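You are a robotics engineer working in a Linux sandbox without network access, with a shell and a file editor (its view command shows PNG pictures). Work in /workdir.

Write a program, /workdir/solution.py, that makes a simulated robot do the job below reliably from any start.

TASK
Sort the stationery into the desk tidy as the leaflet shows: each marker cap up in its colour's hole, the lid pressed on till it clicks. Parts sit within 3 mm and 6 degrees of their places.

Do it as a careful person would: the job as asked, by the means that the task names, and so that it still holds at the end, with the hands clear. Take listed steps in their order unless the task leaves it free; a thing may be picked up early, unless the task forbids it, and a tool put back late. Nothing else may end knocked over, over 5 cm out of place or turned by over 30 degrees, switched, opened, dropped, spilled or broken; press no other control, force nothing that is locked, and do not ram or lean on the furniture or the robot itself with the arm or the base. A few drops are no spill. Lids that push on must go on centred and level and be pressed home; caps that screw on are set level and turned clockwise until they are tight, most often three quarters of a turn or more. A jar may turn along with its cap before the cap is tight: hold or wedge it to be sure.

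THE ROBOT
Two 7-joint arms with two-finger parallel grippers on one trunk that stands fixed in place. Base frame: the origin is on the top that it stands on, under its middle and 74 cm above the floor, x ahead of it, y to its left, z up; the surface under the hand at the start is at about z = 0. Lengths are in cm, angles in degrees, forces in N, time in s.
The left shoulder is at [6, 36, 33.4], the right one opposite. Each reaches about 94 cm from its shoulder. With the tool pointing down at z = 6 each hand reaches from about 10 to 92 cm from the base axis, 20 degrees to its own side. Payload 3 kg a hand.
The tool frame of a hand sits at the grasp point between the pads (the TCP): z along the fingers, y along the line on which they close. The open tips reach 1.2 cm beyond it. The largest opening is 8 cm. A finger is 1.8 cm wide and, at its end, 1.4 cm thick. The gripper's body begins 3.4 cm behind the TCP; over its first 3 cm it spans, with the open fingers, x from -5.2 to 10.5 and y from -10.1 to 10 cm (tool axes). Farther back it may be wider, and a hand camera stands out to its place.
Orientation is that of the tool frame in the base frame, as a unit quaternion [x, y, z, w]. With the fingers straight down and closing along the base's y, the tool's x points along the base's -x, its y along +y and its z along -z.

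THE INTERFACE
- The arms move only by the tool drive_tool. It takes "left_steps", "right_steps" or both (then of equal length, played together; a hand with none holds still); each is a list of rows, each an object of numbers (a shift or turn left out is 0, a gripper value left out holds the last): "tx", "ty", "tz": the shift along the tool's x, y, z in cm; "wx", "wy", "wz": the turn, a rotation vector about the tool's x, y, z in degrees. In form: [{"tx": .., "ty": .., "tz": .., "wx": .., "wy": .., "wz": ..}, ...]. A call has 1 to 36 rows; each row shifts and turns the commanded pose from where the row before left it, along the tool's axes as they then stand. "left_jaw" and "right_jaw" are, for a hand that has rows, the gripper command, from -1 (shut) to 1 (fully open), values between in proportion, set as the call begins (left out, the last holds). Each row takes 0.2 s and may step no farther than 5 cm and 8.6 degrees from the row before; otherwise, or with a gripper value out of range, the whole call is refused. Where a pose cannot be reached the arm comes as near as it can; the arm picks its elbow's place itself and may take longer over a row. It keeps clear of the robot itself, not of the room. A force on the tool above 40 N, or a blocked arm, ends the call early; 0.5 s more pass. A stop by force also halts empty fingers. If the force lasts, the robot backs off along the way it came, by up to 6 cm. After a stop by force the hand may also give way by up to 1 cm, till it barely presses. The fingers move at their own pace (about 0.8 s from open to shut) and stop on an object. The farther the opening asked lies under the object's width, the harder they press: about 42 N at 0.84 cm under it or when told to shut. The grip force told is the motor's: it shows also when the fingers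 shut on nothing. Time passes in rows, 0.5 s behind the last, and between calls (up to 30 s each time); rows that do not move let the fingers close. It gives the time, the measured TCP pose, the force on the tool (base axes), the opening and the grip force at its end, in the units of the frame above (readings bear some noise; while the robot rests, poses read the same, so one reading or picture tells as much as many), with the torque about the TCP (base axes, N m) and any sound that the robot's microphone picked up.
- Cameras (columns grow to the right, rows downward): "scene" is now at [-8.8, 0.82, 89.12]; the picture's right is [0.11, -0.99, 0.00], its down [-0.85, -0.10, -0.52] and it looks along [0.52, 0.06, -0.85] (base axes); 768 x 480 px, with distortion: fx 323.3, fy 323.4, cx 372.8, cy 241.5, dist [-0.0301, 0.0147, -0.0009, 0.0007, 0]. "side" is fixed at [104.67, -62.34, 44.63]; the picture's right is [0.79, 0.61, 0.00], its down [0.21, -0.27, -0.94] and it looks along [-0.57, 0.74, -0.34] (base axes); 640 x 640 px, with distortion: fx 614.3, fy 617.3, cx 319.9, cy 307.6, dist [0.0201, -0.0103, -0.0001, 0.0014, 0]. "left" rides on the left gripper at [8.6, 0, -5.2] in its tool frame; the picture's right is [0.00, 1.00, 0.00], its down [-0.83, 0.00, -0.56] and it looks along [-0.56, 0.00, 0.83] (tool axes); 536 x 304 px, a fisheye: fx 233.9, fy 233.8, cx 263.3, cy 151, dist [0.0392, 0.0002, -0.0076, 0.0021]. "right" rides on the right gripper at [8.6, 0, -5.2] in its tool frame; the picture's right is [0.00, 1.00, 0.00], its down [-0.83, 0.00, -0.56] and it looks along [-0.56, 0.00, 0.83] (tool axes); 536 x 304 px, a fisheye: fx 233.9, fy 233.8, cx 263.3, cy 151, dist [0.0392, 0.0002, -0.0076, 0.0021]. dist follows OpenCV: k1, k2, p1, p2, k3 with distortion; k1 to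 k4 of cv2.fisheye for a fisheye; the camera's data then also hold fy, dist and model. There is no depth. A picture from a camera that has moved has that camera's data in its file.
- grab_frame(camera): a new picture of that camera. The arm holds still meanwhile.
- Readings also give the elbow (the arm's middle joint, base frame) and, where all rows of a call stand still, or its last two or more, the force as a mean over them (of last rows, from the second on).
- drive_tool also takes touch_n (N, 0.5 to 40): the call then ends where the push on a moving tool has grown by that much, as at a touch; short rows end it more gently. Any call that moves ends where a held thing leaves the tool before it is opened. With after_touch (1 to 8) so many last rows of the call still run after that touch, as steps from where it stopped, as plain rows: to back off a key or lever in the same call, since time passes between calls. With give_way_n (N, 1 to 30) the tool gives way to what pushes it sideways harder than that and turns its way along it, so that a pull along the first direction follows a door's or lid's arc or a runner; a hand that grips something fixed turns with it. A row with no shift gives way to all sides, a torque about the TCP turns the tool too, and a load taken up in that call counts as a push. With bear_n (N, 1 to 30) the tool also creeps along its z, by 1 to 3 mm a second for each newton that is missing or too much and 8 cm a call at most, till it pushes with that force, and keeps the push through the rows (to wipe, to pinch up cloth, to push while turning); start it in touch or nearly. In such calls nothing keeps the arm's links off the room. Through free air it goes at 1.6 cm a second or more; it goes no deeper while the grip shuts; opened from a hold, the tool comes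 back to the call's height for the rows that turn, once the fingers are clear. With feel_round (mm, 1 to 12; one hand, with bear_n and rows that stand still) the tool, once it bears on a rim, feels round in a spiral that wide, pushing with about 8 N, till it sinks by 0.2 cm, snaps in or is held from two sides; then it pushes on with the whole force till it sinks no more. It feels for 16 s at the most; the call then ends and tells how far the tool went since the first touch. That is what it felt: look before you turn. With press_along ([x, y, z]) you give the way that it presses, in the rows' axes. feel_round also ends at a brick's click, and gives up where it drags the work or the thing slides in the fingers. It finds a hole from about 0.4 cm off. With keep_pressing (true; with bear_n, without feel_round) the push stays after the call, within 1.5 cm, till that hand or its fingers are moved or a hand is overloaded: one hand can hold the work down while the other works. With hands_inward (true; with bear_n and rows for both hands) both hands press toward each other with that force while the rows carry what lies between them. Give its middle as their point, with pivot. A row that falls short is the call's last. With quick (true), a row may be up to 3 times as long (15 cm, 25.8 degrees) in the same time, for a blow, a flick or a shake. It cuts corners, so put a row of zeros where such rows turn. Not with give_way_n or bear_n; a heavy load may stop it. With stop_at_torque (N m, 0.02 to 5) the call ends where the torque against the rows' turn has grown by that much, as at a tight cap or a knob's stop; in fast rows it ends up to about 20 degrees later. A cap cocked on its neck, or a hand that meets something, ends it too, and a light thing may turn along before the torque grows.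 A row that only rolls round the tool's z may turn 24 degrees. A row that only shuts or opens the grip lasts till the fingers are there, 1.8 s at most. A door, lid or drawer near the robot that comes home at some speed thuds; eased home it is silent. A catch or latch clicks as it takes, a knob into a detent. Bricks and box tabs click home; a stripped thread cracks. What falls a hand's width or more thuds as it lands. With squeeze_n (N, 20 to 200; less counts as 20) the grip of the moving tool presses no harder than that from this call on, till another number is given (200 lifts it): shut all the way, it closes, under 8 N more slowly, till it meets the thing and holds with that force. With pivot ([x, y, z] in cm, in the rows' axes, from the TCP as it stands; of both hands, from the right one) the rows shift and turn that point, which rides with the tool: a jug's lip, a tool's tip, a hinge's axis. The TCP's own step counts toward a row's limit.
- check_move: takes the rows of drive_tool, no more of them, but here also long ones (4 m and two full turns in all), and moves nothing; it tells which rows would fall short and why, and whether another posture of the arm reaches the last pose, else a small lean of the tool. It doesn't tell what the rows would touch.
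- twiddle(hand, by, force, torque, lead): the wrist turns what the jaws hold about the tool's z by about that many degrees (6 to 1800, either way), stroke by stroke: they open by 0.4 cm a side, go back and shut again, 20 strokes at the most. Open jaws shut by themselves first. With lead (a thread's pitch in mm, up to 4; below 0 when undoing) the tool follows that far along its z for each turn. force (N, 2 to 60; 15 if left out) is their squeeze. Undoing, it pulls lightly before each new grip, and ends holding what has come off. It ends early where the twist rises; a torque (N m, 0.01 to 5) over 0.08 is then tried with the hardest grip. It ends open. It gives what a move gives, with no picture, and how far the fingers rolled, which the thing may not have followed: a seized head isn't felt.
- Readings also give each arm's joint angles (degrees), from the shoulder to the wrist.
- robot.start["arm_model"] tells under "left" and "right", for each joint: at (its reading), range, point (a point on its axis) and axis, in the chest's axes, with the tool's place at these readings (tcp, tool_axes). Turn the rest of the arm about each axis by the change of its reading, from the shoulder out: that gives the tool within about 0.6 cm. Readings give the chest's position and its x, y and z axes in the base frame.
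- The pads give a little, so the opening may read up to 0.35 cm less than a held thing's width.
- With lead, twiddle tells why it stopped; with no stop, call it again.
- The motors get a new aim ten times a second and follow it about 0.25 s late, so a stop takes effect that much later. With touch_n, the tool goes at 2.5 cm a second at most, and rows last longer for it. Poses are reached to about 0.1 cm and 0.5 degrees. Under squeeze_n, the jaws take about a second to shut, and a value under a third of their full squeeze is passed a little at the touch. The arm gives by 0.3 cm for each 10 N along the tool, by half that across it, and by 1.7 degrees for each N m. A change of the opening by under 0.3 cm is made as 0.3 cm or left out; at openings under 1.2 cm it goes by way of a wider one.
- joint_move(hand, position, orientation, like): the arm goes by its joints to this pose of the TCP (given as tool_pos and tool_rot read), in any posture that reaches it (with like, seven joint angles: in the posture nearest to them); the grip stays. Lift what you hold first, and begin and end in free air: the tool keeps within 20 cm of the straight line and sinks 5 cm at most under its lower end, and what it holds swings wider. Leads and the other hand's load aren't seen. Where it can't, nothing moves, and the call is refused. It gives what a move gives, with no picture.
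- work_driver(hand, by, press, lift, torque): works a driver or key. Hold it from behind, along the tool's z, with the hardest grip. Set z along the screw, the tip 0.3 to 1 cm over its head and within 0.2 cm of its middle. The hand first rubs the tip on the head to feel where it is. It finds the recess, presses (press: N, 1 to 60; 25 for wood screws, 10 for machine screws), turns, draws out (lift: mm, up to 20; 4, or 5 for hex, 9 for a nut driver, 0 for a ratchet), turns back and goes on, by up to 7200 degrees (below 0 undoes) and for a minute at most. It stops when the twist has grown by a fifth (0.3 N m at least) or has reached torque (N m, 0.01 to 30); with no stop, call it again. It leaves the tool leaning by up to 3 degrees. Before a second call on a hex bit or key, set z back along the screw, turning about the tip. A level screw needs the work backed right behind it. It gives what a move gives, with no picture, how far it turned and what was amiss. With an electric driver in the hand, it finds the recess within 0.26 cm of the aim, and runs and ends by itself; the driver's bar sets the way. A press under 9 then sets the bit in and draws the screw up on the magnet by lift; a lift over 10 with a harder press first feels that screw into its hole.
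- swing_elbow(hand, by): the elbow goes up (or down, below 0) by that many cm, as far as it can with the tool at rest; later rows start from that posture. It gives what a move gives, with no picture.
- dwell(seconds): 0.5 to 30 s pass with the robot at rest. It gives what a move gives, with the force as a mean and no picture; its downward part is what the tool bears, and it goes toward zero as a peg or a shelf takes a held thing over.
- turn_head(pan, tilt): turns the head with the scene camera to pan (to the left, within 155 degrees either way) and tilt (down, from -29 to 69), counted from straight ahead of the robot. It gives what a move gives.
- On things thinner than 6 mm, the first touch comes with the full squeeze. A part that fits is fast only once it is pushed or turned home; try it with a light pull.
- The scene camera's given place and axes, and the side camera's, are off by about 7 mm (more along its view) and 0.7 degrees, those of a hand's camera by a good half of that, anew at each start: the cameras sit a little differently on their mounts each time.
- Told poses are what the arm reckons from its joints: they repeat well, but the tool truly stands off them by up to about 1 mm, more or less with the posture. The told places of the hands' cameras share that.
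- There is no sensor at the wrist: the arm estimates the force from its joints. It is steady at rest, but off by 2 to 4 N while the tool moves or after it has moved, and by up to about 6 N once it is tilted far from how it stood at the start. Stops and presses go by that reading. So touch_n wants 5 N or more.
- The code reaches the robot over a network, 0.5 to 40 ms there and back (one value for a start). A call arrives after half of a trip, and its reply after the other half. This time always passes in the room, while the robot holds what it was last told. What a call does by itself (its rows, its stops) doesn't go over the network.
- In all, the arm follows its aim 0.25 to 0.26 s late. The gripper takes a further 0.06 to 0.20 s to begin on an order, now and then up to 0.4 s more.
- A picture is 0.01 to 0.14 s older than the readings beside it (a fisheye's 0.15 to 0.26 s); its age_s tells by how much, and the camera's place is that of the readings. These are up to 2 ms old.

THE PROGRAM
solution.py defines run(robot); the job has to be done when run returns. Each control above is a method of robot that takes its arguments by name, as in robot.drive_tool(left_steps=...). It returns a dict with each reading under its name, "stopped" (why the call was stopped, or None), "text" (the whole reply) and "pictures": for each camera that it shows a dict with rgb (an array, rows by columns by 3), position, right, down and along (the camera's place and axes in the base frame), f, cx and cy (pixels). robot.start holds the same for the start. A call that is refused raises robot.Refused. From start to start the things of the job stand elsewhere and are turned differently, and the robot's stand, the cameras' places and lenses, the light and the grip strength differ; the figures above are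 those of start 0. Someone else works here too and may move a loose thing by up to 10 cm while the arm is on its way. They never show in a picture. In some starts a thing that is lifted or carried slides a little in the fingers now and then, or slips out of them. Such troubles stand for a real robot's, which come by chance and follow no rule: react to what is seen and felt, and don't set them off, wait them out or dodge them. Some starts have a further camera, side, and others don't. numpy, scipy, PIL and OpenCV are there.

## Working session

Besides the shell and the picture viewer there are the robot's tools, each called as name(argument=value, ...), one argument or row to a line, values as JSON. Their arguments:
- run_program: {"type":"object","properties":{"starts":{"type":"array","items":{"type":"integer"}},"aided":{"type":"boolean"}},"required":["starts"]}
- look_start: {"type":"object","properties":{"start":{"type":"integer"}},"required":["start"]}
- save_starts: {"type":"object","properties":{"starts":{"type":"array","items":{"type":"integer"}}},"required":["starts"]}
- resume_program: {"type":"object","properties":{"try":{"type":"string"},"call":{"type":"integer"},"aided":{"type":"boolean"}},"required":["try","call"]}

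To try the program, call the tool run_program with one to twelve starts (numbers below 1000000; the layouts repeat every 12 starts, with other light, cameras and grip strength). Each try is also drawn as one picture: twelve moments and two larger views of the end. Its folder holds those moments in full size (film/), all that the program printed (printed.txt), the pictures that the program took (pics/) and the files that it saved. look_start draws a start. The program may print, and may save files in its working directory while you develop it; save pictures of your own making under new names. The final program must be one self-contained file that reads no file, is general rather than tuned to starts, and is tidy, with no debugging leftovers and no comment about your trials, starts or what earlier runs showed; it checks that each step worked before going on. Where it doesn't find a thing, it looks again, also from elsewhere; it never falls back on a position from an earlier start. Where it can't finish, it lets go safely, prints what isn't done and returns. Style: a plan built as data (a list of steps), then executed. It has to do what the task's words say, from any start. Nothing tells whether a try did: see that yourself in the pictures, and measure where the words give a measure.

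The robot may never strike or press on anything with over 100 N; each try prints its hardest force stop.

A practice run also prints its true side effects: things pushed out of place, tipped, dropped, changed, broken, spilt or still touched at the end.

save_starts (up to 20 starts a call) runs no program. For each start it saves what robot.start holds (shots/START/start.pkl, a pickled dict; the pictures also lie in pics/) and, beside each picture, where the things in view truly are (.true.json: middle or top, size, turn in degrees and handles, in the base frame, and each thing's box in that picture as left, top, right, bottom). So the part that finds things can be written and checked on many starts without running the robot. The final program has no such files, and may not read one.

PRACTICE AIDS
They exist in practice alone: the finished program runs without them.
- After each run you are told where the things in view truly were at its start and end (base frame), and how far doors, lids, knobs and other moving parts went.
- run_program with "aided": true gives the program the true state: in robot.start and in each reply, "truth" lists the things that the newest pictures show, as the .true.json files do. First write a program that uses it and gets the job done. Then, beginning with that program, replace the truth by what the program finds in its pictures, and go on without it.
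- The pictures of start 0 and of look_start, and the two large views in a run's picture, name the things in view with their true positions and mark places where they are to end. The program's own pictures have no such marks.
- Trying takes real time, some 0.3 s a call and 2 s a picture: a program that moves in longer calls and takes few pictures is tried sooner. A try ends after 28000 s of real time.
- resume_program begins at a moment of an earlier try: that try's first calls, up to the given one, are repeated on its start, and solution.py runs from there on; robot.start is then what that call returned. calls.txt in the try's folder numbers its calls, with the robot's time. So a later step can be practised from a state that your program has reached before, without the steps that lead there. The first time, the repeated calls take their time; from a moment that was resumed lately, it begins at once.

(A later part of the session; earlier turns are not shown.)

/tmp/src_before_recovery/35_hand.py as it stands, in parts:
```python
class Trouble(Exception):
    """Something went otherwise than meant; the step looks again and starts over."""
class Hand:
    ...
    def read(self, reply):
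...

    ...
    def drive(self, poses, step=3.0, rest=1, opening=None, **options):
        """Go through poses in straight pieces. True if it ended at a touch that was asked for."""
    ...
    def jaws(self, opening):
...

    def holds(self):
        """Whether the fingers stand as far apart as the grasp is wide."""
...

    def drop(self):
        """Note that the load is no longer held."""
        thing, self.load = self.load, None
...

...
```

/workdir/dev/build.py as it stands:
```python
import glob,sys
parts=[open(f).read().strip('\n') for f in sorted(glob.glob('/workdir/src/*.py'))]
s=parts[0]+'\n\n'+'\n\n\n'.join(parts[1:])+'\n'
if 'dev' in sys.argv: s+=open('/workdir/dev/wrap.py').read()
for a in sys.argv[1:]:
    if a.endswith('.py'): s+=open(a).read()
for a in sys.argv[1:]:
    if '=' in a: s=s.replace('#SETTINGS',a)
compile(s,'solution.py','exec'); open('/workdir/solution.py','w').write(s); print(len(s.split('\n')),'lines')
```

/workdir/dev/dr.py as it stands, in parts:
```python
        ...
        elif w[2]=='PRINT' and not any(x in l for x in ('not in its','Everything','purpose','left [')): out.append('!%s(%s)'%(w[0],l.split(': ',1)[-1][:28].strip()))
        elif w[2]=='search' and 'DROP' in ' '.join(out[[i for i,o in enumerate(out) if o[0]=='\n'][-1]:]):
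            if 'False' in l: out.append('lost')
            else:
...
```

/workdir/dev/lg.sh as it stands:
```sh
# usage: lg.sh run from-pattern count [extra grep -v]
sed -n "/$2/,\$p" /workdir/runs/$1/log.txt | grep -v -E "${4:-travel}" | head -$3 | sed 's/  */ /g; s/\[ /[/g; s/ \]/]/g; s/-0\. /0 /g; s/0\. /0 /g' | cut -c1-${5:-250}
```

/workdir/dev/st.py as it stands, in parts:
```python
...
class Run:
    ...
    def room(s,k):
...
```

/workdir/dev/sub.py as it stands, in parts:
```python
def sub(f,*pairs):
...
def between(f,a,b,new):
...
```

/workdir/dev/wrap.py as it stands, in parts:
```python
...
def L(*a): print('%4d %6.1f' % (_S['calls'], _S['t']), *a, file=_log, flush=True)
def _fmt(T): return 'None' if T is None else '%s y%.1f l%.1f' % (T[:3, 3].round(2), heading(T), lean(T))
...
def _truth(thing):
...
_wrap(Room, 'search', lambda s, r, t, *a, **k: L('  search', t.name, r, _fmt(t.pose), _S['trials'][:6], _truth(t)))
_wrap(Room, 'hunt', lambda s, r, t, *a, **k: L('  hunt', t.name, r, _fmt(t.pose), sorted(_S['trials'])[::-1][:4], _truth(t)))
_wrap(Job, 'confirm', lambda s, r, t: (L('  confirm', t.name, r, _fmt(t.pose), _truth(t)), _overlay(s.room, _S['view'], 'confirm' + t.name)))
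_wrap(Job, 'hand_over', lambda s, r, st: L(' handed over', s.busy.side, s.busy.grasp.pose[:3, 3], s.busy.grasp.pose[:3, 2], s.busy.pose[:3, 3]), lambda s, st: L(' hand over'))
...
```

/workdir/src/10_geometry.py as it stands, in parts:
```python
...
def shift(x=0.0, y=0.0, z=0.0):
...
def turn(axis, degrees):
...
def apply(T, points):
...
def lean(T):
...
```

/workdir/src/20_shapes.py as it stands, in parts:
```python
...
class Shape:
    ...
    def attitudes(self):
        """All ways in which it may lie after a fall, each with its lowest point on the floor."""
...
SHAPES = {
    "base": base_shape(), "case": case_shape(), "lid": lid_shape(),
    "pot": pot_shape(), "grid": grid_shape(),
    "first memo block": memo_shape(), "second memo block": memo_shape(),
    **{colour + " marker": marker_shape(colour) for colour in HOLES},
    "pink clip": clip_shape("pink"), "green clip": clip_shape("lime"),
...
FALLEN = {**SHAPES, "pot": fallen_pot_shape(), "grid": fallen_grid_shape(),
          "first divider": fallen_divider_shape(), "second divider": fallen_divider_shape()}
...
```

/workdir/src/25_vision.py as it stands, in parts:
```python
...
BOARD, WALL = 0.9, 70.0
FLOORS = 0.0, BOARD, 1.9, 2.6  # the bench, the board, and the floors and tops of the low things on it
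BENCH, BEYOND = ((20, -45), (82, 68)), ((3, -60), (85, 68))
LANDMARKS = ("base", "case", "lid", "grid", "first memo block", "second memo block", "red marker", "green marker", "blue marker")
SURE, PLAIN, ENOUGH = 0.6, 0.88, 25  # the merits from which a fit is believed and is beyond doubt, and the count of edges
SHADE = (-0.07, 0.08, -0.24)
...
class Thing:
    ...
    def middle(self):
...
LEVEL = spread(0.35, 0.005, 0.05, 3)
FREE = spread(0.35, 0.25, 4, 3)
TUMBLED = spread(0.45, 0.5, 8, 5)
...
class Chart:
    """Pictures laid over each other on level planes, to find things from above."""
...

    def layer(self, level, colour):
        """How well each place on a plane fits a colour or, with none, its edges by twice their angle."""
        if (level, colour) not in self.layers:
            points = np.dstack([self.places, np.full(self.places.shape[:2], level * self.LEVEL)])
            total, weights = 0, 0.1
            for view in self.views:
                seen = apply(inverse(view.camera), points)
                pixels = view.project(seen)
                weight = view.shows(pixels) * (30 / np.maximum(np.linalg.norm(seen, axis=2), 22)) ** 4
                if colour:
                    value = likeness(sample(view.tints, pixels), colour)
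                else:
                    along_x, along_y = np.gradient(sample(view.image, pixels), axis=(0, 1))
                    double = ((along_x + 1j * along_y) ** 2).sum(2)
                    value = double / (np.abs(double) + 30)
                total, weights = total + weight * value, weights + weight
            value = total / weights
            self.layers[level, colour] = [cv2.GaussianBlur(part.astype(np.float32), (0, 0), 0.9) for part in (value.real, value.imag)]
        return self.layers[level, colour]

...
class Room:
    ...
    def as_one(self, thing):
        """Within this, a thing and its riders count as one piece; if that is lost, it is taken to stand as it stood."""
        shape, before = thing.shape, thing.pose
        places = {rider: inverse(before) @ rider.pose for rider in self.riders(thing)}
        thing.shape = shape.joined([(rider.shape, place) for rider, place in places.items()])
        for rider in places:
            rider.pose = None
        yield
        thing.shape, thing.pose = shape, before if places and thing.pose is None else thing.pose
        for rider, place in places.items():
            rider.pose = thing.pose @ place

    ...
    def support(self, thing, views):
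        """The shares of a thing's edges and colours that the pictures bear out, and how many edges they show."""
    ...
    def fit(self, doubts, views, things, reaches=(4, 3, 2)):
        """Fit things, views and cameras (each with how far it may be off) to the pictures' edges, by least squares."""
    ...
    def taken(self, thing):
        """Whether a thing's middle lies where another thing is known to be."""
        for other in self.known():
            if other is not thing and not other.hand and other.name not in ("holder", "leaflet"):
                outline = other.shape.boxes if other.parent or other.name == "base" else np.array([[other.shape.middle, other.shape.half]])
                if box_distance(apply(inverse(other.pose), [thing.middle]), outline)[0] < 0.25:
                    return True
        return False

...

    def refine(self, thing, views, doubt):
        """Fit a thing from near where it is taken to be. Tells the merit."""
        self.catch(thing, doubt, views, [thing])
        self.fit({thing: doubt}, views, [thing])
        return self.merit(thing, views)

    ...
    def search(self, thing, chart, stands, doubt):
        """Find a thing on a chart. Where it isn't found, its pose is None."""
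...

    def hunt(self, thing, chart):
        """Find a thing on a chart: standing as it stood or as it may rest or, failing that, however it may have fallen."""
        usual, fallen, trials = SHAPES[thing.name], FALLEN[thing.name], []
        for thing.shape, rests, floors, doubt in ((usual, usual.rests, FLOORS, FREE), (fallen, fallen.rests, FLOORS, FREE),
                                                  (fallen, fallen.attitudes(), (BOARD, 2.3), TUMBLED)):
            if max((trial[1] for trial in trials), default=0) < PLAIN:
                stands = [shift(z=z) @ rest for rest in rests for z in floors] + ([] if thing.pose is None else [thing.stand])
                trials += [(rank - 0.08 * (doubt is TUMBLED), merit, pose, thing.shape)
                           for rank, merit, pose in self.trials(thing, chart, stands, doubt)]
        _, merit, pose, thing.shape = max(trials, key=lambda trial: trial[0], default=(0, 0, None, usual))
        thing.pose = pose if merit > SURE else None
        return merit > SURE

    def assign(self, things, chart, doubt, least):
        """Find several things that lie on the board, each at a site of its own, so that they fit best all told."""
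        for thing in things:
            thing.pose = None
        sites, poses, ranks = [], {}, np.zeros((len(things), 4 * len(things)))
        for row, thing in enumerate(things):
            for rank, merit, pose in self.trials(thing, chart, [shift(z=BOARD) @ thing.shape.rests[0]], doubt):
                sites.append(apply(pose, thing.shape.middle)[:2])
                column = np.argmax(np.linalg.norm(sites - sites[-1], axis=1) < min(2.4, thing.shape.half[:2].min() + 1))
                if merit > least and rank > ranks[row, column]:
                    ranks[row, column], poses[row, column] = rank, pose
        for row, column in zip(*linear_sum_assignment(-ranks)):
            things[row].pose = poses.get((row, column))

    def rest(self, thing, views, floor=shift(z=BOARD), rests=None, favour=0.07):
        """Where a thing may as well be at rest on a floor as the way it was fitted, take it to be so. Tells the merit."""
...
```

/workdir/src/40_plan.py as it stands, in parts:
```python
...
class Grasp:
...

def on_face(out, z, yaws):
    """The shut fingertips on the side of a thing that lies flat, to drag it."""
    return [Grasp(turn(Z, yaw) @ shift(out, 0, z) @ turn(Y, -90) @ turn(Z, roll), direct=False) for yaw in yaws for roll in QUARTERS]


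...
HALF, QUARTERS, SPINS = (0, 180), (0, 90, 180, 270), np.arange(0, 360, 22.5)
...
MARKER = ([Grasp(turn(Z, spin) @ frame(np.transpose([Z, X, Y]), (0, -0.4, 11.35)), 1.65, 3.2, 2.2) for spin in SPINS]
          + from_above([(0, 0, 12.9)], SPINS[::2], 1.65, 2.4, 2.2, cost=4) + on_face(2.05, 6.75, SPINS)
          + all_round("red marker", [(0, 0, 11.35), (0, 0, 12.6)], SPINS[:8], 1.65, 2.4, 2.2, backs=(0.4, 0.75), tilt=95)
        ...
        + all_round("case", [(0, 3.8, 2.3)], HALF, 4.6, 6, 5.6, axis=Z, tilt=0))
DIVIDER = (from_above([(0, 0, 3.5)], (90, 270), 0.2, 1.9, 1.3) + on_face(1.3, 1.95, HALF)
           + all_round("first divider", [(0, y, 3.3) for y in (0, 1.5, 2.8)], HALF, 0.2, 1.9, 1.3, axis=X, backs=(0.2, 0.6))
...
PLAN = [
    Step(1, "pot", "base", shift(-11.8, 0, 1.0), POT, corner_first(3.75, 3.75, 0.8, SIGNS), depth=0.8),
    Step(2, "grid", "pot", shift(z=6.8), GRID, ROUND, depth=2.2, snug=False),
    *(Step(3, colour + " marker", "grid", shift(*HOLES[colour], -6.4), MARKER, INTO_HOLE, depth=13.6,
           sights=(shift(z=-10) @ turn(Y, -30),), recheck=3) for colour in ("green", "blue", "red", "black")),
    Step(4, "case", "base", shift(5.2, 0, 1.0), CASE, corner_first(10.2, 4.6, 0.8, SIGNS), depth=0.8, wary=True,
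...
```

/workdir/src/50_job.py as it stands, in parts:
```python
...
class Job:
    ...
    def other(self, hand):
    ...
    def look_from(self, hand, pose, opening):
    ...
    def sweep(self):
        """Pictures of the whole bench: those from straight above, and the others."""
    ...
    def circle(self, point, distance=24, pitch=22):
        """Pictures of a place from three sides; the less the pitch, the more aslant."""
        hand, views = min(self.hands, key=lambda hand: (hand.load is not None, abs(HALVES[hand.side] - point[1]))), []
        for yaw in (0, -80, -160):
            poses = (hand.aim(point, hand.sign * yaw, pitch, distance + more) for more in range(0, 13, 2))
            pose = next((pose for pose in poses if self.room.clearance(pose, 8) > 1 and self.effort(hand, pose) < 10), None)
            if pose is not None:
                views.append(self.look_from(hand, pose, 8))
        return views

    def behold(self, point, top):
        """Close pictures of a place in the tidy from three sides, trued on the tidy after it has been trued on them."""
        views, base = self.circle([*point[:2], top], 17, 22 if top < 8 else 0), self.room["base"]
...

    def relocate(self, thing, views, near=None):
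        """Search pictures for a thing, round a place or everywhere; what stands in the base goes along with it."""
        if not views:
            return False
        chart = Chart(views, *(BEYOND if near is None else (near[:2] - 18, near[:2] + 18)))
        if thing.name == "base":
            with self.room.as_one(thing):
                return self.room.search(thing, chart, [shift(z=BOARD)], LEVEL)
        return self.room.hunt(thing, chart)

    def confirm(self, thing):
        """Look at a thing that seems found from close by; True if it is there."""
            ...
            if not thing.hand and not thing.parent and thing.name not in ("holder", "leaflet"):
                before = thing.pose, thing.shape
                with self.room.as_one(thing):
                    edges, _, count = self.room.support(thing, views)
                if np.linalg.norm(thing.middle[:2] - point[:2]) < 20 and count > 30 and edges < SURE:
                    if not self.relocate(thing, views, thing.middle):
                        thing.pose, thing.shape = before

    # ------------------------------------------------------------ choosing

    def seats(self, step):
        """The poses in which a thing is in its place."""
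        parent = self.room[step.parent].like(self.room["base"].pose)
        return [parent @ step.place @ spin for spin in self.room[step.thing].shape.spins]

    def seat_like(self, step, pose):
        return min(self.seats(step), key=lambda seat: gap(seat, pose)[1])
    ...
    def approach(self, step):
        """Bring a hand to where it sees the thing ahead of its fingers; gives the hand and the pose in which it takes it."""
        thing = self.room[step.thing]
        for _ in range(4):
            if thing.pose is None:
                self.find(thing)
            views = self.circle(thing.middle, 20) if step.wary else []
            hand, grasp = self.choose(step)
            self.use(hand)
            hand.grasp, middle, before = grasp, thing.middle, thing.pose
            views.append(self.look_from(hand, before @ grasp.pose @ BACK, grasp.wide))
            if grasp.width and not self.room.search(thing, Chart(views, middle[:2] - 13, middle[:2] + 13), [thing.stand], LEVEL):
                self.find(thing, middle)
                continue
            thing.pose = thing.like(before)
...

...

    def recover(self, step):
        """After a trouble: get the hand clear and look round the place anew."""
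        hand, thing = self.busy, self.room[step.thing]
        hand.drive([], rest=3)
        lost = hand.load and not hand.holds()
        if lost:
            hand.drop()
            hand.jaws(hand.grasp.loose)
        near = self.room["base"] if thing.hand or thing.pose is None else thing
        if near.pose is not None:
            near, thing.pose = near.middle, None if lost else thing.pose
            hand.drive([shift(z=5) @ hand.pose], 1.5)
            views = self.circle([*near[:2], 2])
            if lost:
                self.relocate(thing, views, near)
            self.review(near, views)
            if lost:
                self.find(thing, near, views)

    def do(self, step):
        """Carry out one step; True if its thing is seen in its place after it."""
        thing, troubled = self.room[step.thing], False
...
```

```bash
cd /workdir && bash dev/lg.sh 021_start162 "DROP" 70 "travel|approach" 230
```

```text
 159 283.4 DROP first divider 9 36 [50.68 -19.12 15.33]
 160 285.0 stop ['heard: thud'] [51.12, -16.8, 15.48] [1.5, 1.4, 2.8] 2.69 
 161 287.3 jaws 0 0.0 [51.12 -16.8 15.48]
 161 287.3 PRINT first divider: dropped on purpose
 163 290.4 jaws 1.3 1.29 [51.13 -16.8 15.48]
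 168 299.4 jaws 8 8.0 [52. -16.73 17.33]
 173 307.1 joint_move right [22.68 11.91 6.43 126.98 -21.74 57.51 -36.43]
 179 314.9 hunt first divider True [48.1 -20.7 1.13] y-158.1 l90.4 [(1.48, 0.91), (1.48, 0.9), (1.47, 0.91), (1.47, 0.9)] TRUE d[0.11 0.05 0.12] dy-0.1 tilt90
 179 314.9 hunt second divider True [48.03 -22.59 1.34] y90.2 l7.2 [(1.62, 0.92), (1.58, 0.92), (1.55, 0.91), (1.55, 0.91)] TRUE d[-0.01 -0.03 -0.13] dy0.2 tilt6
 179 314.9 hunt first divider True [48.1 -20.67 0.96] y126.4 l88.8 [(1.48, 0.91), (1.48, 0.9), (1.47, 0.91), (1.47, 0.9)] TRUE d[0.1 0.07 -0.] dy-75.6 tilt90
 191 341.1 confirm first divider True [48.06 -20.69 1.12] y-80.0 l91.4 TRUE d[0.09 0.05 0.07] dy78.0 tilt90
 203 361.4 PRINT first divider: there is no way to take the first divider to its place
 217 384.0 hunt pot True [42.55 -13.12 0.89] y8.1 l0.1 [(1.32, 0.79), (1.27, 0.79), (1.27, 0.79), (1.26, 0.79)] TRUE d[0.04 0.07 -0.01] dy0.1 tilt0
 229 417.7 PRINT first divider: there is no way to take the first divider to its place
 243 440.1 ===== second divider
 255 459.5 choose second divider right 99 [0 -1.58 3.48] 0.2 tilt 22 [8. 25. 5. 131. 13. 45. 1.]
 259 484.6 jaws 1.9 1.91 [52.06 -23.85 11.32]
 260 484.6 search second divider True [48.01 -22.57 1.34] y90.0 l7.2 [(1.46, 0.88), (0.93, 0.39), (1.4, 0.88), (1.3, 0.78)] TRUE d[-0.03 -0.01 -0.13] dy-0.0 tilt6
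 268 497.4 jaws 0 0.2 [49.44 -23.03 4.89]
 271 503.5 DROP second divider 9 35 [53. -16.11 17.81]
 272 505.1 stop ['heard: thud, thud'] [53.92, -13.6, 17.91] [0.1, -1.7, 2.1] 2.73 
 273 507.4 jaws 0 0.0 [53.92 -13.6 17.91]
 273 507.4 PRINT second divider: dropped on purpose
 275 510.5 jaws 1.3 1.29 [53.92 -13.6 17.9]
 280 517.8 jaws 8 8.0 [53.21 -13.42 17.3]
 289 529.2 hunt second divider True [54.56 -21.86 2.19] y-101.5 l105.3 [(1.45, 0.84), (1.45, 0.84), (1.44, 0.84), (1.44, 0.84)] TRUE d[0.09 -0.11 -0.22] dy3.5 tilt113
 289 529.2 hunt second divider True [54.58 -21.75 2.36] y-102.0 l111.7 [(1.45, 0.84), (1.45, 0.84), (1.44, 0.84), (1.44, 0.84)] TRUE d[0.09 -0.06 -0.27] dy3.0 tilt113
 301 565.3 confirm second divider True [54.54 -21.65 2.67] y-103.9 l114.4 TRUE d[0.04 0 -0.03] dy1.1 tilt113
 313 584.5 PRINT second divider: there is no way to take the second divider to its place
 339 627.8 PRINT second divider: there is no way to take the second divider to its place
 353 650.9 hunt grid True [54.57 -13.57 0.86] y169.8 l0.5 [(1.58, 0.92), (1.53, 0.92), (1.5, 0.93), (1.48, 0.92)] TRUE d[0.05 0.12 -0.06] dy-0.2 tilt0
 353 650.9 ===== first divider
 365 674.5 PRINT first divider: there is no way to take the first divider to its place
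 391 717.8 PRINT first divider: there is no way to take the first divider to its place
 417 761.4 PRINT first divider: there is no way to take the first divider to its place
 431 783.8 ===== second divider
 443 804.0 PRINT second divider: there is no way to take the second divider to its place
 469 847.3 PRINT second divider: there is no way to take the second divider to its place
 495 890.7 PRINT second divider: there is no way to take the second divider to its place
 509 914.0 FAILED ['first divider', 'second divider']
 512 923.8 PRINT left ['first divider', 'second divider']
 512 923.8 cpu 138.13595577200002
```

```bash
cd /workdir && bash dev/lg.sh 021_start163 "DROP" 80 "travel|approach" 230
```

```text
 175 321.1 DROP first divider 13 23 [51.26 -2.48 17.1]
 177 325.6 jaws 0 0.0 [50.88 0.75 17.19]
 177 325.6 PRINT first divider: dropped on purpose
 179 328.6 jaws 1.3 1.29 [50.88 0.74 17.19]
 184 335.9 jaws 8 8.0 [50.32 0.95 17.43]
 193 347.6 hunt first divider True [56.35 1.26 1.38] y105.7 l64.4 [(1.52, 0.92), (1.5, 0.92), (1.49, 0.92), (1.49, 0.92)] TRUE d[-0.1 0 0.32] dy-2.3 tilt116
 193 347.6 hunt first divider True [56.35 1.26 1.38] y105.7 l64.4 [(1.52, 0.92), (1.5, 0.92), (1.49, 0.92), (1.49, 0.92)] TRUE d[-0.1 0 0.32] dy-2.3 tilt116
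 205 384.7 confirm first divider True [56.39 1.29 1.33] y106.7 l65.4 TRUE d[-0.06 0 0.24] dy-1.3 tilt116
 217 405.1 choose first divider right 3 [1.3 0 1.95] 0.0 tilt 25 [39. 44. 1. 99. -31. 52. 44.]
 221 419.6 jaws 0.0 0.0 [55.98 2.89 9.61]
 224 425.1 stop touch [] [56.85, 0.05, 3.22] [1.5, 0.5, 1.6] 0.0 
 227 434.7 jaws 0 0.0 [55.24 0.98 2.64]
 233 445.1 jaws 8 8.0 [55.79 0.79 17.37]
 242 456.7 hunt first divider True [48.71 -15.27 0.64] y85.3 l8.3 [(1.44, 0.88), (1.28, 0.76), (1.23, 0.7), (1.15, 0.59)] TRUE d[0.97 6.55 -0.83] dy-4.7 tilt0
 254 476.7 confirm first divider False None 
 261 493.3 jaws 8 8.0 [59.32 48.06 25.17]
 318 576.7 hunt first divider True [28.83 21.61 2.56] y1.1 l28.4 [(1.58, 0.92), (1.47, 0.88), (1.43, 0.86), (1.42, 0.88)] TRUE d[-28.8 21.98 2.48] dy76.1 tilt113
 329 630.5 confirm first divider True [29.28 21.59 2.72] y-3.5 l35.8 TRUE d[-28.56 21.89 2.5] dy71.5 tilt113
 329 630.5 slid [29.28 21.59 2.72] y-3.5 l35.8
 337 643.5 PRINT first divider: there is no way to take the first divider to its place
 347 659.6 ===== second divider
 362 683.6 choose second divider right 1 [0 0 3.5] 0.2 tilt 0 [15. 19. 3. 147. -3. 14. 21.]
 366 699.0 jaws 1.9 2.07 [47.8 -21.94 11.93]
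 367 699.0 search second divider True [47.9 -21.71 1.41] y90.1 l0.0 [(1.35, 0.8), (1.3, 0.8), (1.0, 0.51), (0.75, 0.32)] TRUE d[-0.1 0 -0.04] dy0.1 tilt0
 372 709.1 jaws 0 0.2 [47.87 -21.69 4.91]
 375 717.0 DROP second divider 13 37 [48.42 -13.6 17.68]
 376 718.5 stop ['heard: thud'] [48.27, -11.92, 17.67] [0.2, 0.8, 1.3] 2.69 
 377 721.5 jaws 0 0.0 [48.27 -11.93 17.71]
 377 721.5 PRINT second divider: dropped on purpose
 379 724.5 jaws 1.3 1.29 [48.27 -11.93 17.71]
 384 734.3 jaws 8 8.0 [49.26 -11.94 17.36]
 389 742.1 joint_move right [27.08 12.3 8.37 126.09 -19.85 59.44 -31.66]
 395 749.9 hunt second divider True [42.04 -17.49 2.89] y73.2 l90.3 [(1.55, 0.95), (1.55, 0.95), (1.51, 0.94), (1.51, 0.94)] TRUE d[-0.01 -0.07 0.28] dy-86.8 tilt90
 395 749.9 hunt second divider True [42.04 -17.49 2.89] y73.2 l90.3 [(1.55, 0.95), (1.55, 0.95), (1.51, 0.94), (1.51, 0.94)] TRUE d[-0.01 -0.07 0.28] dy-86.8 tilt90
 407 773.9 confirm second divider True [42.03 -17.48 2.7] y178.5 l90.0 TRUE d[-0.02 -0.06 0.1] dy18.5 tilt90
 419 792.3 choose second divider right 257 [-1.05 -3.3 1.95] 3.9 tilt 0 [17. 16. 3. 157. -7. 7. -25.]
 423 806.4 jaws 5 4.91 [41.56 -21.32 10.76]
 424 806.4 search second divider True [42.02 -17.45 2.7] y140.0 l90.0 [(1.49, 0.84), (1.45, 0.84), (1.44, 0.84), (1.02, 0.46)] TRUE d[-0.03 -0.03 0.1] dy-20.0 tilt90
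 426 811.5 stop touch [] [41.61, -21.21, 3.76] [0.0, 0.3, 1.7] 4.91 
 427 814.2 jaws 0 3.82 [41.61 -21.2 3.77]
 429 816.9 hand over
 440 852.6 jaws 0 0.23 [55.52 2.78 35.9]
 441 854.5 jaws 5 4.99 [56.58 -2.81 32.02]
 444 859.0 handed over left [0 3.22 3.72] [0 -0.71 -0.71] [55.52 2.78 35.9]
 448 869.1 joint_move right [-7.11 -7.9 -2.75 114.62 -0.4 73.26 -9.71]
 453 882.8 line_up grip [-0.01 0.03 0.05 -0.05 0.12 0.11] [0.99 0.38 32.] TRUE d[-0.03 0.06 -0.04] dy-0.4 tilt180 | parent [0.99 0.98 88.] TRUE d[0.04 -0.06 -0.05] dy0.6 tilt0 drift [-0.05 0.02 0.08 0 0.12 -0.21]
 456 885.8 line_up grip [-0.01 0.01 0.09 0.19 0.17 0.15] [0.99 0.38 32.] TRUE d[-0.06 0.06 -0.06] dy0.5 tilt180 | parent [1. 0.98 80.] TRUE d[0.04 -0.06 -0.05] dy0.6 tilt0 drift [-0.06 0.05 0.08 -0.06 0.13 -0.25]
 462 896.0 lower True entry 1 height 0.90 [0.03 0.01 0.94]
 463 898.0 jaws 1.3 1.33 [46.27 5.8 7.07]
 472 918.1 jaws 8 8.0 [45.59 6.49 14.72]
 481 929.3 seated second divider True 3 [0.04 0.01] [0.01 -0.06 0 0 0 0.] [0.74 0.6 156.] TRUE d[-0.07 0.01 -0.1] dy-0.4 tilt180
 481 929.3 ===== first divider
 488 948.9 jaws 8 7.96 [29.91 21.69 15.8]
 493 954.9 PRINT first divider: there is no way to take the first divider to its place
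 511 982.4 PRINT first divider: there is no way to take the first divider to its place
 529 1009.8 PRINT first divider: there is no way to take the first divider to its place
 539 1025.0 FAILED ['first divider']
 542 1031.6 PRINT left ['first divider']
 542 1031.6 cpu 184.548931737
```

```bash
cd /workdir && ls runs/021_start162/o*confirm* runs/021_start163/o*confirm* && python3 -c "
import cv2,glob,numpy as np
F=sorted(glob.glob('runs/021_start162/o*confirm*'))+sorted(glob.glob('runs/021_start163/o*confirm*'))
I=[cv2.resize(cv2.imread(f),None,fx=.8,fy=.8) for f in F]
cv2.imwrite('/tmp/m.jpg',np.vstack([np.hstack(I[i:i+2]) for i in range(0,6,2)]))"
```

```text
runs/021_start162/o191_confirmfirstdivider.jpg
runs/021_start162/o301_confirmseconddivider.jpg
runs/021_start163/o205_confirmfirstdivider.jpg
runs/021_start163/o254_confirmfirstdivider.jpg
runs/021_start163/o329_confirmfirstdivider.jpg
runs/021_start163/o407_confirmseconddivider.jpg
```

View /tmp/m.jpg

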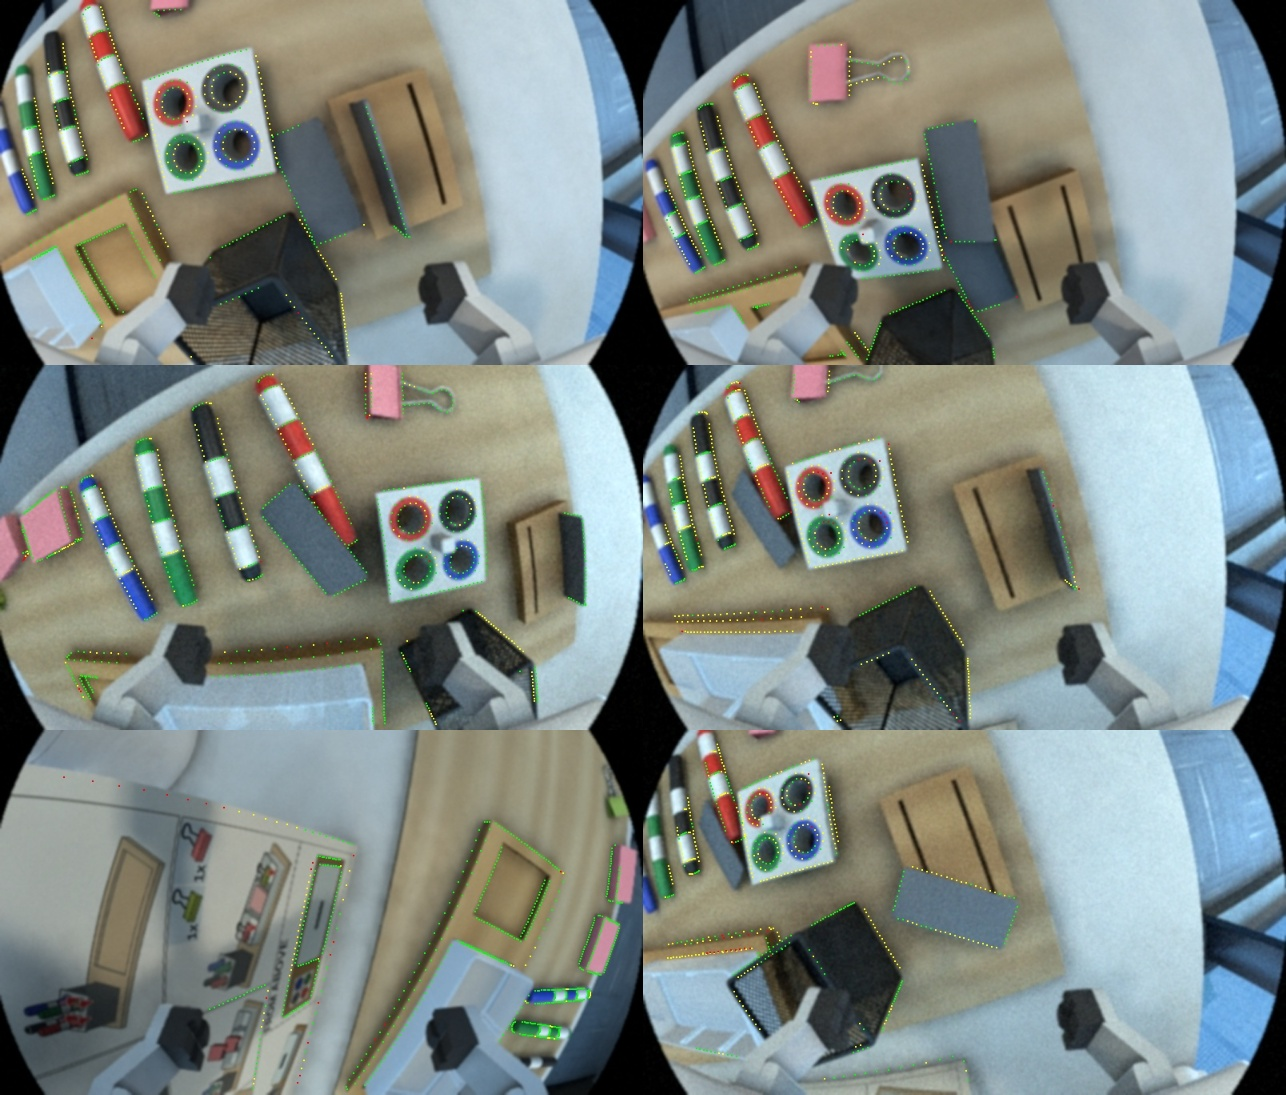

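```bash
cd /workdir && cat > /tmp/e.py <<'E'
exec(open('dev/sub.py').read())
between('src/25_vision.py','    def hunt(','    def assign(','''    def hunt(self, thing, chart):
        """Where a thing may be on a chart, at rest or however it may have fallen: poses with their shapes, best first."""
        usual, fallen, trials, sites = SHAPES[thing.name], FALLEN[thing.name], [], []
        ways = [(usual, usual.rests, FLOORS, FREE), (fallen, fallen.rests, FLOORS, FREE), (fallen, fallen.attitudes(), (BOARD, 2.3), TUMBLED)]
        for thing.shape, rests, floors, doubt in ways:
            stands = [shift(z=z) @ rest for rest in rests for z in floors] + ([] if thing.pose is None else [thing.stand])
            trials += [(rank - 0.08 * (doubt is TUMBLED), pose, thing.shape)
                       for rank, merit, pose in self.trials(thing, chart, stands, doubt) if merit > SURE]
        for _, pose, shape in sorted(trials, key=lambda trial: -trial[0]):
            if all(np.linalg.norm(apply(pose, shape.middle) - apply(site, shape.middle)) > 2 for site, _ in sites):
                sites.append((pose, shape))
        return sites[:3]

''')
sub('src/25_vision.py',
'SURE, PLAIN, ENOUGH = 0.6, 0.88, 25','SURE, PLAIN, ENOUGH = 0.6, 0.8, 25',
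'and not other.hand and other.name not in ("holder", "leaflet"):','and not other.hand and other.name != "holder":',
'''        thing.shape, thing.pose = shape, before if places and thing.pose is None else thing.pose
''','''        thing.shape, thing.pose = shape, before if thing.pose is None else thing.pose
''',
'''    def layer(self, level''','''    @classmethod
    def around(cls, views, point, reach=18):
        return cls(views, point[:2] - reach, point[:2] + reach)

    def layer(self, level''',
'''    def refine(self, thing''','''    def upset(self, thing, views):
        """Whether the pictures show that a thing is no longer where it is taken to be."""
        edges, _, count = self.support(thing, views)
        return count > 30 and edges < SURE

    def refine(self, thing''')
between('src/50_job.py','    def relocate(','    # ------------------------------------------------------------ choosing','''    def confirm(self, thing, chart):
        """Search a chart for a thing and look from close by where it seems to be; True if it is there."""
        fits = [(SURE, None, thing.shape)]
        for thing.pose, thing.shape in self.room.hunt(thing, chart):
            views = self.circle(thing.middle, 20)
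            self.room.refine(thing, views, FREE)
            height = thing.middle[2] - apply(thing.shape.rests[0], thing.shape.middle)[2]
            merit = self.room.rest(thing, views, shift(z=min(FLOORS, key=lambda z: abs(z - height))))
            fits.append((merit, thing.pose, thing.shape))
            if merit > PLAIN:
                break
        _, thing.pose, thing.shape = max(fits, key=lambda fit: fit[0])
        return thing.pose is not None

    def find(self, thing, near=None, views=None):
        """Look for a thing: round a place if there is one, else or then all over the bench."""
        if near is not None and self.confirm(thing, Chart.around(views or self.circle([*near[:2], 2]), near)):
            return
        if not self.confirm(thing, Chart(sum(self.sweep(), []), *BEYOND)):
            raise Trouble(f"the {thing.name} isn't to be seen")

    def review(self, point, views):
        """Find anew the tidy and the loose things round a place, where pictures no longer show them as they were."""
        base = self.room["base"]
        with self.room.as_one(base):
            if self.room.upset(base, views):
                self.room.search(base, Chart.around(views, base.middle), [shift(z=BOARD)], LEVEL)
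        for thing in (self.room[step.thing] for step in PLAN):
            loose = thing.pose is not None and not thing.hand and not thing.parent
            if loose and np.linalg.norm(thing.middle[:2] - point[:2]) < 18 and self.room.upset(thing, views):
                before = thing.pose, thing.shape
                thing.pose, thing.shape = next(iter(self.room.hunt(thing, Chart.around(views, thing.middle))), before)

''')
sub('src/50_job.py','''                views.append(self.look_from(hand, pose, 8))
        return views
''','''                views.append(self.look_from(hand, pose, 8))
        if not views:
            raise Trouble("a place can't be looked at")
        return views
''','Chart(views, middle[:2] - 13, middle[:2] + 13)','Chart.around(views, middle, 13)')
between('src/50_job.py','    def recover(','    def do(','''    def recover(self, step):
        """After a trouble: get the hand clear and look round the place anew, first for what has fallen."""
        hand, thing = self.busy, self.room[step.thing]
        hand.drive([], rest=3)
        lost = hand.load and not hand.holds()
        if lost:
            hand.drop()
            hand.jaws(hand.grasp.loose)
        hand.drive([shift(z=5) @ hand.pose], 1.5)
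        if self.room["base"].pose is None:
            return
        near = (self.room["base"] if thing.hand or thing.pose is None else thing).middle
        if lost:
            thing.pose = None
        views = self.circle([*near[:2], 2])
        found = lost and self.confirm(thing, Chart.around(views, near))
        self.review(near, views)
        if lost and not found:
            self.find(thing, near, views)

''')
sub('src/40_plan.py','''def on_face(out, z, yaws):
    """The shut fingertips on the side of a thing that lies flat, to drag it."""
    return [Grasp(turn(Z, yaw) @ shift(out, 0, z) @ turn(Y, -90) @ turn(Z, roll), direct=False) for yaw in yaws for roll in QUARTERS]
''','''def on_face(out, places, yaws):
    """The shut fingertips on the side of a thing that lies flat, to drag it."""
    return [Grasp(turn(Z, yaw) @ shift(out, *place) @ turn(Y, -90) @ turn(Z, roll), cost=2.0 * (place is not places[0]))
            for place in places for yaw in yaws for roll in QUARTERS]
''','on_face(2.05, 6.75, SPINS)','on_face(2.05, [(0, 6.75), (0, 3), (0, 10.5)], SPINS)',
'on_face(1.3, 1.95, HALF)','on_face(1.3, [(0, 1.95), (0, 0.8), (0, 3.1), (3, 1.95), (-3, 1.95)], HALF)')
sub('dev/wrap.py','''L('  hunt', t.name, r, _fmt(t.pose), sorted(_S['trials'])[::-1][:4], _truth(t))''','''L('  hunt', t.name, [(apply(p, h.middle).round(1), round(lean(p))) for p, h in r], sorted(_S['trials'])[::-1][:1])''',
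"lambda s, r, t: (L('  confirm', t.name, r, _fmt(t.pose), _truth(t))","lambda s, r, t, c: (L('  confirm', t.name, r, _fmt(t.pose), _truth(t))")
sub('dev/dr.py',"elif w[2]=='search' and 'DROP' in ' '.join(out[[i for i,o in enumerate(out) if o[0]=='\\n'][-1]:]):","elif w[2]=='handed': out.append('OVER')\n        elif w[2]=='slid': out.append('SLID')\n        elif w[2]=='confirm':")
E
python3 /tmp/e.py; python3 dev/build.py dev dev/drop.py "_WHICH=None"
```

```text
1899 lines
```

run_program(
  starts=[164,165,166,167],
  aided=true,
)

```text
start 164: the program ran to its end; ended at 3102 s after 1596 calls; force stops 0; side effects: none; picture: runs/022_start164/film.png
truly, at the start (base frame, cm): bamboo base middle [46.5, 11.8, 1.8], turned 90.0 degrees; mesh pot middle [42.5, -13.2, 5.4], turned 98.0 degrees; marker grid middle [54.5, -13.7, 3.1], turned 170.0 degrees; red flipchart marker middle [62.8, -6.9, 1.7], turned 96.0 degrees; black flipchart marker middle [62.7, -0.7, 1.7], turned -94.0 degrees; green flipchart marker middle [62.6, 5.1, 1.7], turned 83.0 degrees; blue flipchart marker middle [62.6, 10.8, 1.7], turned 94.0 degrees; frosted case middle [46.0, 36.8, 3.2], turned -178.0 degrees; divider middle [48.0, -26.7, 3.4], turned 90.0 degrees; memo block middle [68.1, 19.0, 1.8], turned -7.0 degrees; divider middle [48.0, -22.7, 3.4], turned 90.0 degrees; memo block middle [59.8, 24.0, 1.8], turned -163.0 degrees; big pink clip middle [65.0, -16.2, 1.4], turned 160.0 degrees; big green clip middle [64.5, 39.8, 1.4], turned 25.0 degrees; frosted lid middle [36.0, 50.5, 2.3], turned 179.0 degrees; slotted block middle [48.0, -24.7, 1.7], turned 90.0 degrees
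truly, at the end (base frame, cm): bamboo base middle [46.5, 11.8, 1.8], turned 90.0 degrees; mesh pot middle [46.6, 0.0, 6.4], turned 0.0 degrees; marker grid middle [46.7, 0.1, 10.9], turned 90.0 degrees; red flipchart marker middle [48.4, -1.8, 9.1], turned 44.0 degrees; black flipchart marker middle [44.9, -1.7, 9.1], turned 1.0 degrees; green flipchart marker middle [48.5, 1.7, 9.1], turned 113.0 degrees; blue flipchart marker middle [45.0, 1.8, 9.1], turned 5.0 degrees; frosted case middle [46.5, 16.9, 4.2], turned 90.0 degrees; divider middle [46.5, 13.2, 4.3], turned 90.0 degrees; memo block middle [46.6, 16.9, 3.2], turned 90.0 degrees; divider middle [46.5, 20.7, 4.3], turned 90.0 degrees; memo block middle [46.5, 16.9, 4.9], turned -90.0 degrees; big pink clip middle [46.4, 10.0, 2.8], turned 91.0 degrees; big green clip middle [46.4, 23.8, 2.8], turned 90.0 degrees; frosted lid middle [46.5, 16.9, 7.1], turned 90.0 degrees; slotted block middle [48.0, -24.6, 1.7], turned 90.0 degrees
left []

start 165: the program ran to its end; ended at 1074 s after 568 calls; force stops 0; side effects: none; picture: runs/022_start165/film.png
truly, at the start (base frame, cm): bamboo base middle [46.5, 11.8, 1.8], turned 90.0 degrees; mesh pot middle [37.1, -14.5, 5.4], turned 21.0 degrees; marker grid middle [54.5, -13.7, 3.1], turned 170.0 degrees; red flipchart marker middle [62.8, -6.9, 1.7], turned 96.0 degrees; black flipchart marker middle [62.7, -0.7, 1.7], turned -94.0 degrees; green flipchart marker middle [62.6, 5.1, 1.7], turned 83.0 degrees; blue flipchart marker middle [62.6, 10.8, 1.7], turned 94.0 degrees; frosted case middle [46.0, 36.8, 3.2], turned -178.0 degrees; divider middle [48.0, -26.7, 3.4], turned 90.0 degrees; memo block middle [56.8, 26.4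, 1.8], turned -177.0 degrees; divider middle [48.0, -22.7, 3.4], turned 90.0 degrees; memo block middle [69.5, 27.6, 1.8], turned 166.0 degrees; big pink clip middle [65.0, -16.2, 1.4], turned 160.0 degrees; big green clip middle [64.5, 39.8, 1.4], turned 25.0 degrees; frosted lid middle [46.0, 50.0, 2.3], turned 180.0 degrees; slotted block middle [48.0, -24.7, 1.7], turned 90.0 degrees
truly, at the end (base frame, cm): bamboo base middle [46.5, 11.8, 1.8], turned 90.0 degrees; mesh pot middle [34.5, -9.9, 4.7], turned -175.0 degrees; marker grid middle [54.5, -13.7, 3.1], turned 170.0 degrees; red flipchart marker middle [62.8, -6.9, 1.7], turned 96.0 degrees; black flipchart marker middle [62.7, -0.7, 1.7], turned -94.0 degrees; green flipchart marker middle [62.6, 5.1, 1.7], turned 83.0 degrees; blue flipchart marker middle [62.6, 10.8, 1.7], turned 94.0 degrees; frosted case middle [46.0, 36.8, 3.2], turned -178.0 degrees; divider middle [48.0, -26.7, 3.4], turned 90.0 degrees; memo block middle [56.8, 26.4, 1.8], turned -177.0 degrees; divider middle [48.0, -22.7, 3.4], turned 90.0 degrees; memo block middle [69.5, 27.6, 1.8], turned 166.0 degrees; big pink clip middle [65.0, -16.2, 1.4], turned 160.0 degrees; big green clip middle [64.5, 39.8, 1.4], turned 25.0 degrees; frosted lid middle [46.0, 50.0, 2.3], turned -180.0 degrees; slotted block middle [48.0, -24.7, 1.7], turned 90.0 degrees
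left ['pot', 'grid', 'green marker', 'blue marker', 'red marker', 'black marker', 'case', 'first divider', 'second divider', 'first memo block', 'second memo block', 'pink clip', 'green clip', 'lid']

start 166: the program ran to its end; ended at 3824 s after 2041 calls; force stops 0; side effects: none; picture: runs/022_start166/film.png
truly, at the start (base frame, cm): bamboo base middle [46.5, 11.8, 1.8], turned 90.0 degrees; mesh pot middle [33.4, -16.0, 5.3], turned 157.0 degrees; marker grid middle [54.5, -13.7, 3.1], turned 170.0 degrees; red flipchart marker middle [62.8, -6.9, 1.7], turned 96.0 degrees; black flipchart marker middle [62.7, -0.7, 1.7], turned -94.0 degrees; green flipchart marker middle [62.6, 5.1, 1.7], turned 83.0 degrees; blue flipchart marker middle [62.6, 10.8, 1.7], turned 94.0 degrees; frosted case middle [46.0, 36.8, 3.2], turned -178.0 degrees; divider middle [48.0, -26.7, 3.4], turned 90.0 degrees; memo block middle [63.5, 18.8, 1.8], turned 81.0 degrees; divider middle [48.0, -22.7, 3.4], turned 90.0 degrees; memo block middle [66.5, 28.1, 1.8], turned 76.0 degrees; big pink clip middle [65.0, -16.2, 1.4], turned 160.0 degrees; big green clip middle [64.5, 39.8, 1.4], turned 25.0 degrees; frosted lid middle [46.0, 50.0, 2.3], turned -180.0 degrees; slotted block middle [48.0, -24.7, 1.7], turned 90.0 degrees
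truly, at the end (base frame, cm): bamboo base middle [46.4, 11.8, 1.8], turned 90.0 degrees; mesh pot middle [46.3, 0.1, 6.4], turned 180.0 degrees; marker grid middle [46.3, 0.1, 10.9], turned 90.0 degrees; red flipchart marker middle [48.1, -1.7, 9.1], turned 45.0 degrees; black flipchart marker middle [44.5, -1.6, 9.1], turned 0.0 degrees; green flipchart marker middle [48.0, 1.8, 9.1], turned 114.0 degrees; blue flipchart marker middle [44.6, 1.8, 9.1], turned 180.0 degrees; frosted case middle [46.4, 17.0, 4.2], turned 90.0 degrees; divider middle [46.4, 16.3, 2.4], turned 91.0 degrees; memo block middle [46.3, 17.0, 3.4], turned -91.0 degrees; divider middle [46.4, 20.7, 4.3], turned 90.0 degrees; memo block middle [46.3, 16.9, 5.1], turned -91.0 degrees; big pink clip middle [46.3, 10.1, 2.8], turned 90.0 degrees; big green clip middle [46.5, 24.0, 2.8], turned 90.0 degrees; frosted lid middle [46.4, 17.0, 7.1], turned 90.0 degrees; slotted block middle [48.0, -24.6, 1.7], turned 91.0 degrees
left ['first divider']

start 167: the program ran to its end; ended at 1034 s after 520 calls; force stops 0; side effects: none; picture: runs/022_start167/film.png
truly, at the start (base frame, cm): bamboo base middle [41.5, 11.8, 1.8], turned 90.0 degrees; mesh pot middle [35.1, -12.1, 5.4], turned -59.0 degrees; marker grid middle [49.5, -13.7, 3.1], turned 170.0 degrees; red flipchart marker middle [57.8, -6.9, 1.7], turned 96.0 degrees; black flipchart marker middle [57.7, -0.6, 1.7], turned -94.0 degrees; green flipchart marker middle [57.6, 5.1, 1.7], turned 83.0 degrees; blue flipchart marker middle [57.6, 10.9, 1.7], turned 94.0 degrees; frosted case middle [41.0, 36.8, 3.2], turned -178.0 degrees; divider middle [43.0, -26.7, 3.4], turned 90.0 degrees; memo block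 middle [58.5, 18.8, 1.8], turned 81.0 degrees; divider middle [43.0, -22.7, 3.4], turned 90.0 degrees; memo block middle [63.4, 29.2, 1.8], turned -107.0 degrees; big pink clip middle [60.0, -16.2, 1.4], turned 160.0 degrees; big green clip middle [59.5, 39.9, 1.4], turned 25.0 degrees; frosted lid middle [41.0, 50.0, 2.3], turned -180.0 degrees; stationery board middle [47.5, 12.8, 0.5], turned 90.0 degrees
truly, at the end (base frame, cm): bamboo base middle [41.5, 11.8, 1.8], turned 90.0 degrees; mesh pot middle [50.5, -0.2, 6.5], turned -62.0 degrees; marker grid middle [49.5, -13.7, 3.1], turned 170.0 degrees; red flipchart marker middle [57.8, -6.9, 1.7], turned 96.0 degrees; black flipchart marker middle [57.7, -0.7, 1.7], turned -94.0 degrees; green flipchart marker middle [57.6, 5.1, 1.7], turned 83.0 degrees; blue flipchart marker middle [57.6, 10.9, 1.7], turned 94.0 degrees; frosted case middle [41.0, 36.8, 3.2], turned -178.0 degrees; divider middle [43.0, -26.7, 3.4], turned 90.0 degrees; memo block middle [58.5, 18.8, 1.8], turned 81.0 degrees; divider middle [43.0, -22.7, 3.4], turned 90.0 degrees; memo block middle [63.4, 29.2, 1.8], turned -107.0 degrees; big pink clip middle [60.0, -16.2, 1.4], turned 160.0 degrees; big green clip middle [59.5, 39.9, 1.4], turned 25.0 degrees; frosted lid middle [41.0, 50.0, 2.3], turned -180.0 degrees; slotted block middle [43.0, -24.7, 1.7], turned 90.0 degrees
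left ['pot', 'grid', 'green marker', 'blue marker', 'red marker', 'black marker', 'case', 'first divider', 'second divider', 'first memo block', 'second memo block', 'pink clip', 'green clip', 'lid']
```

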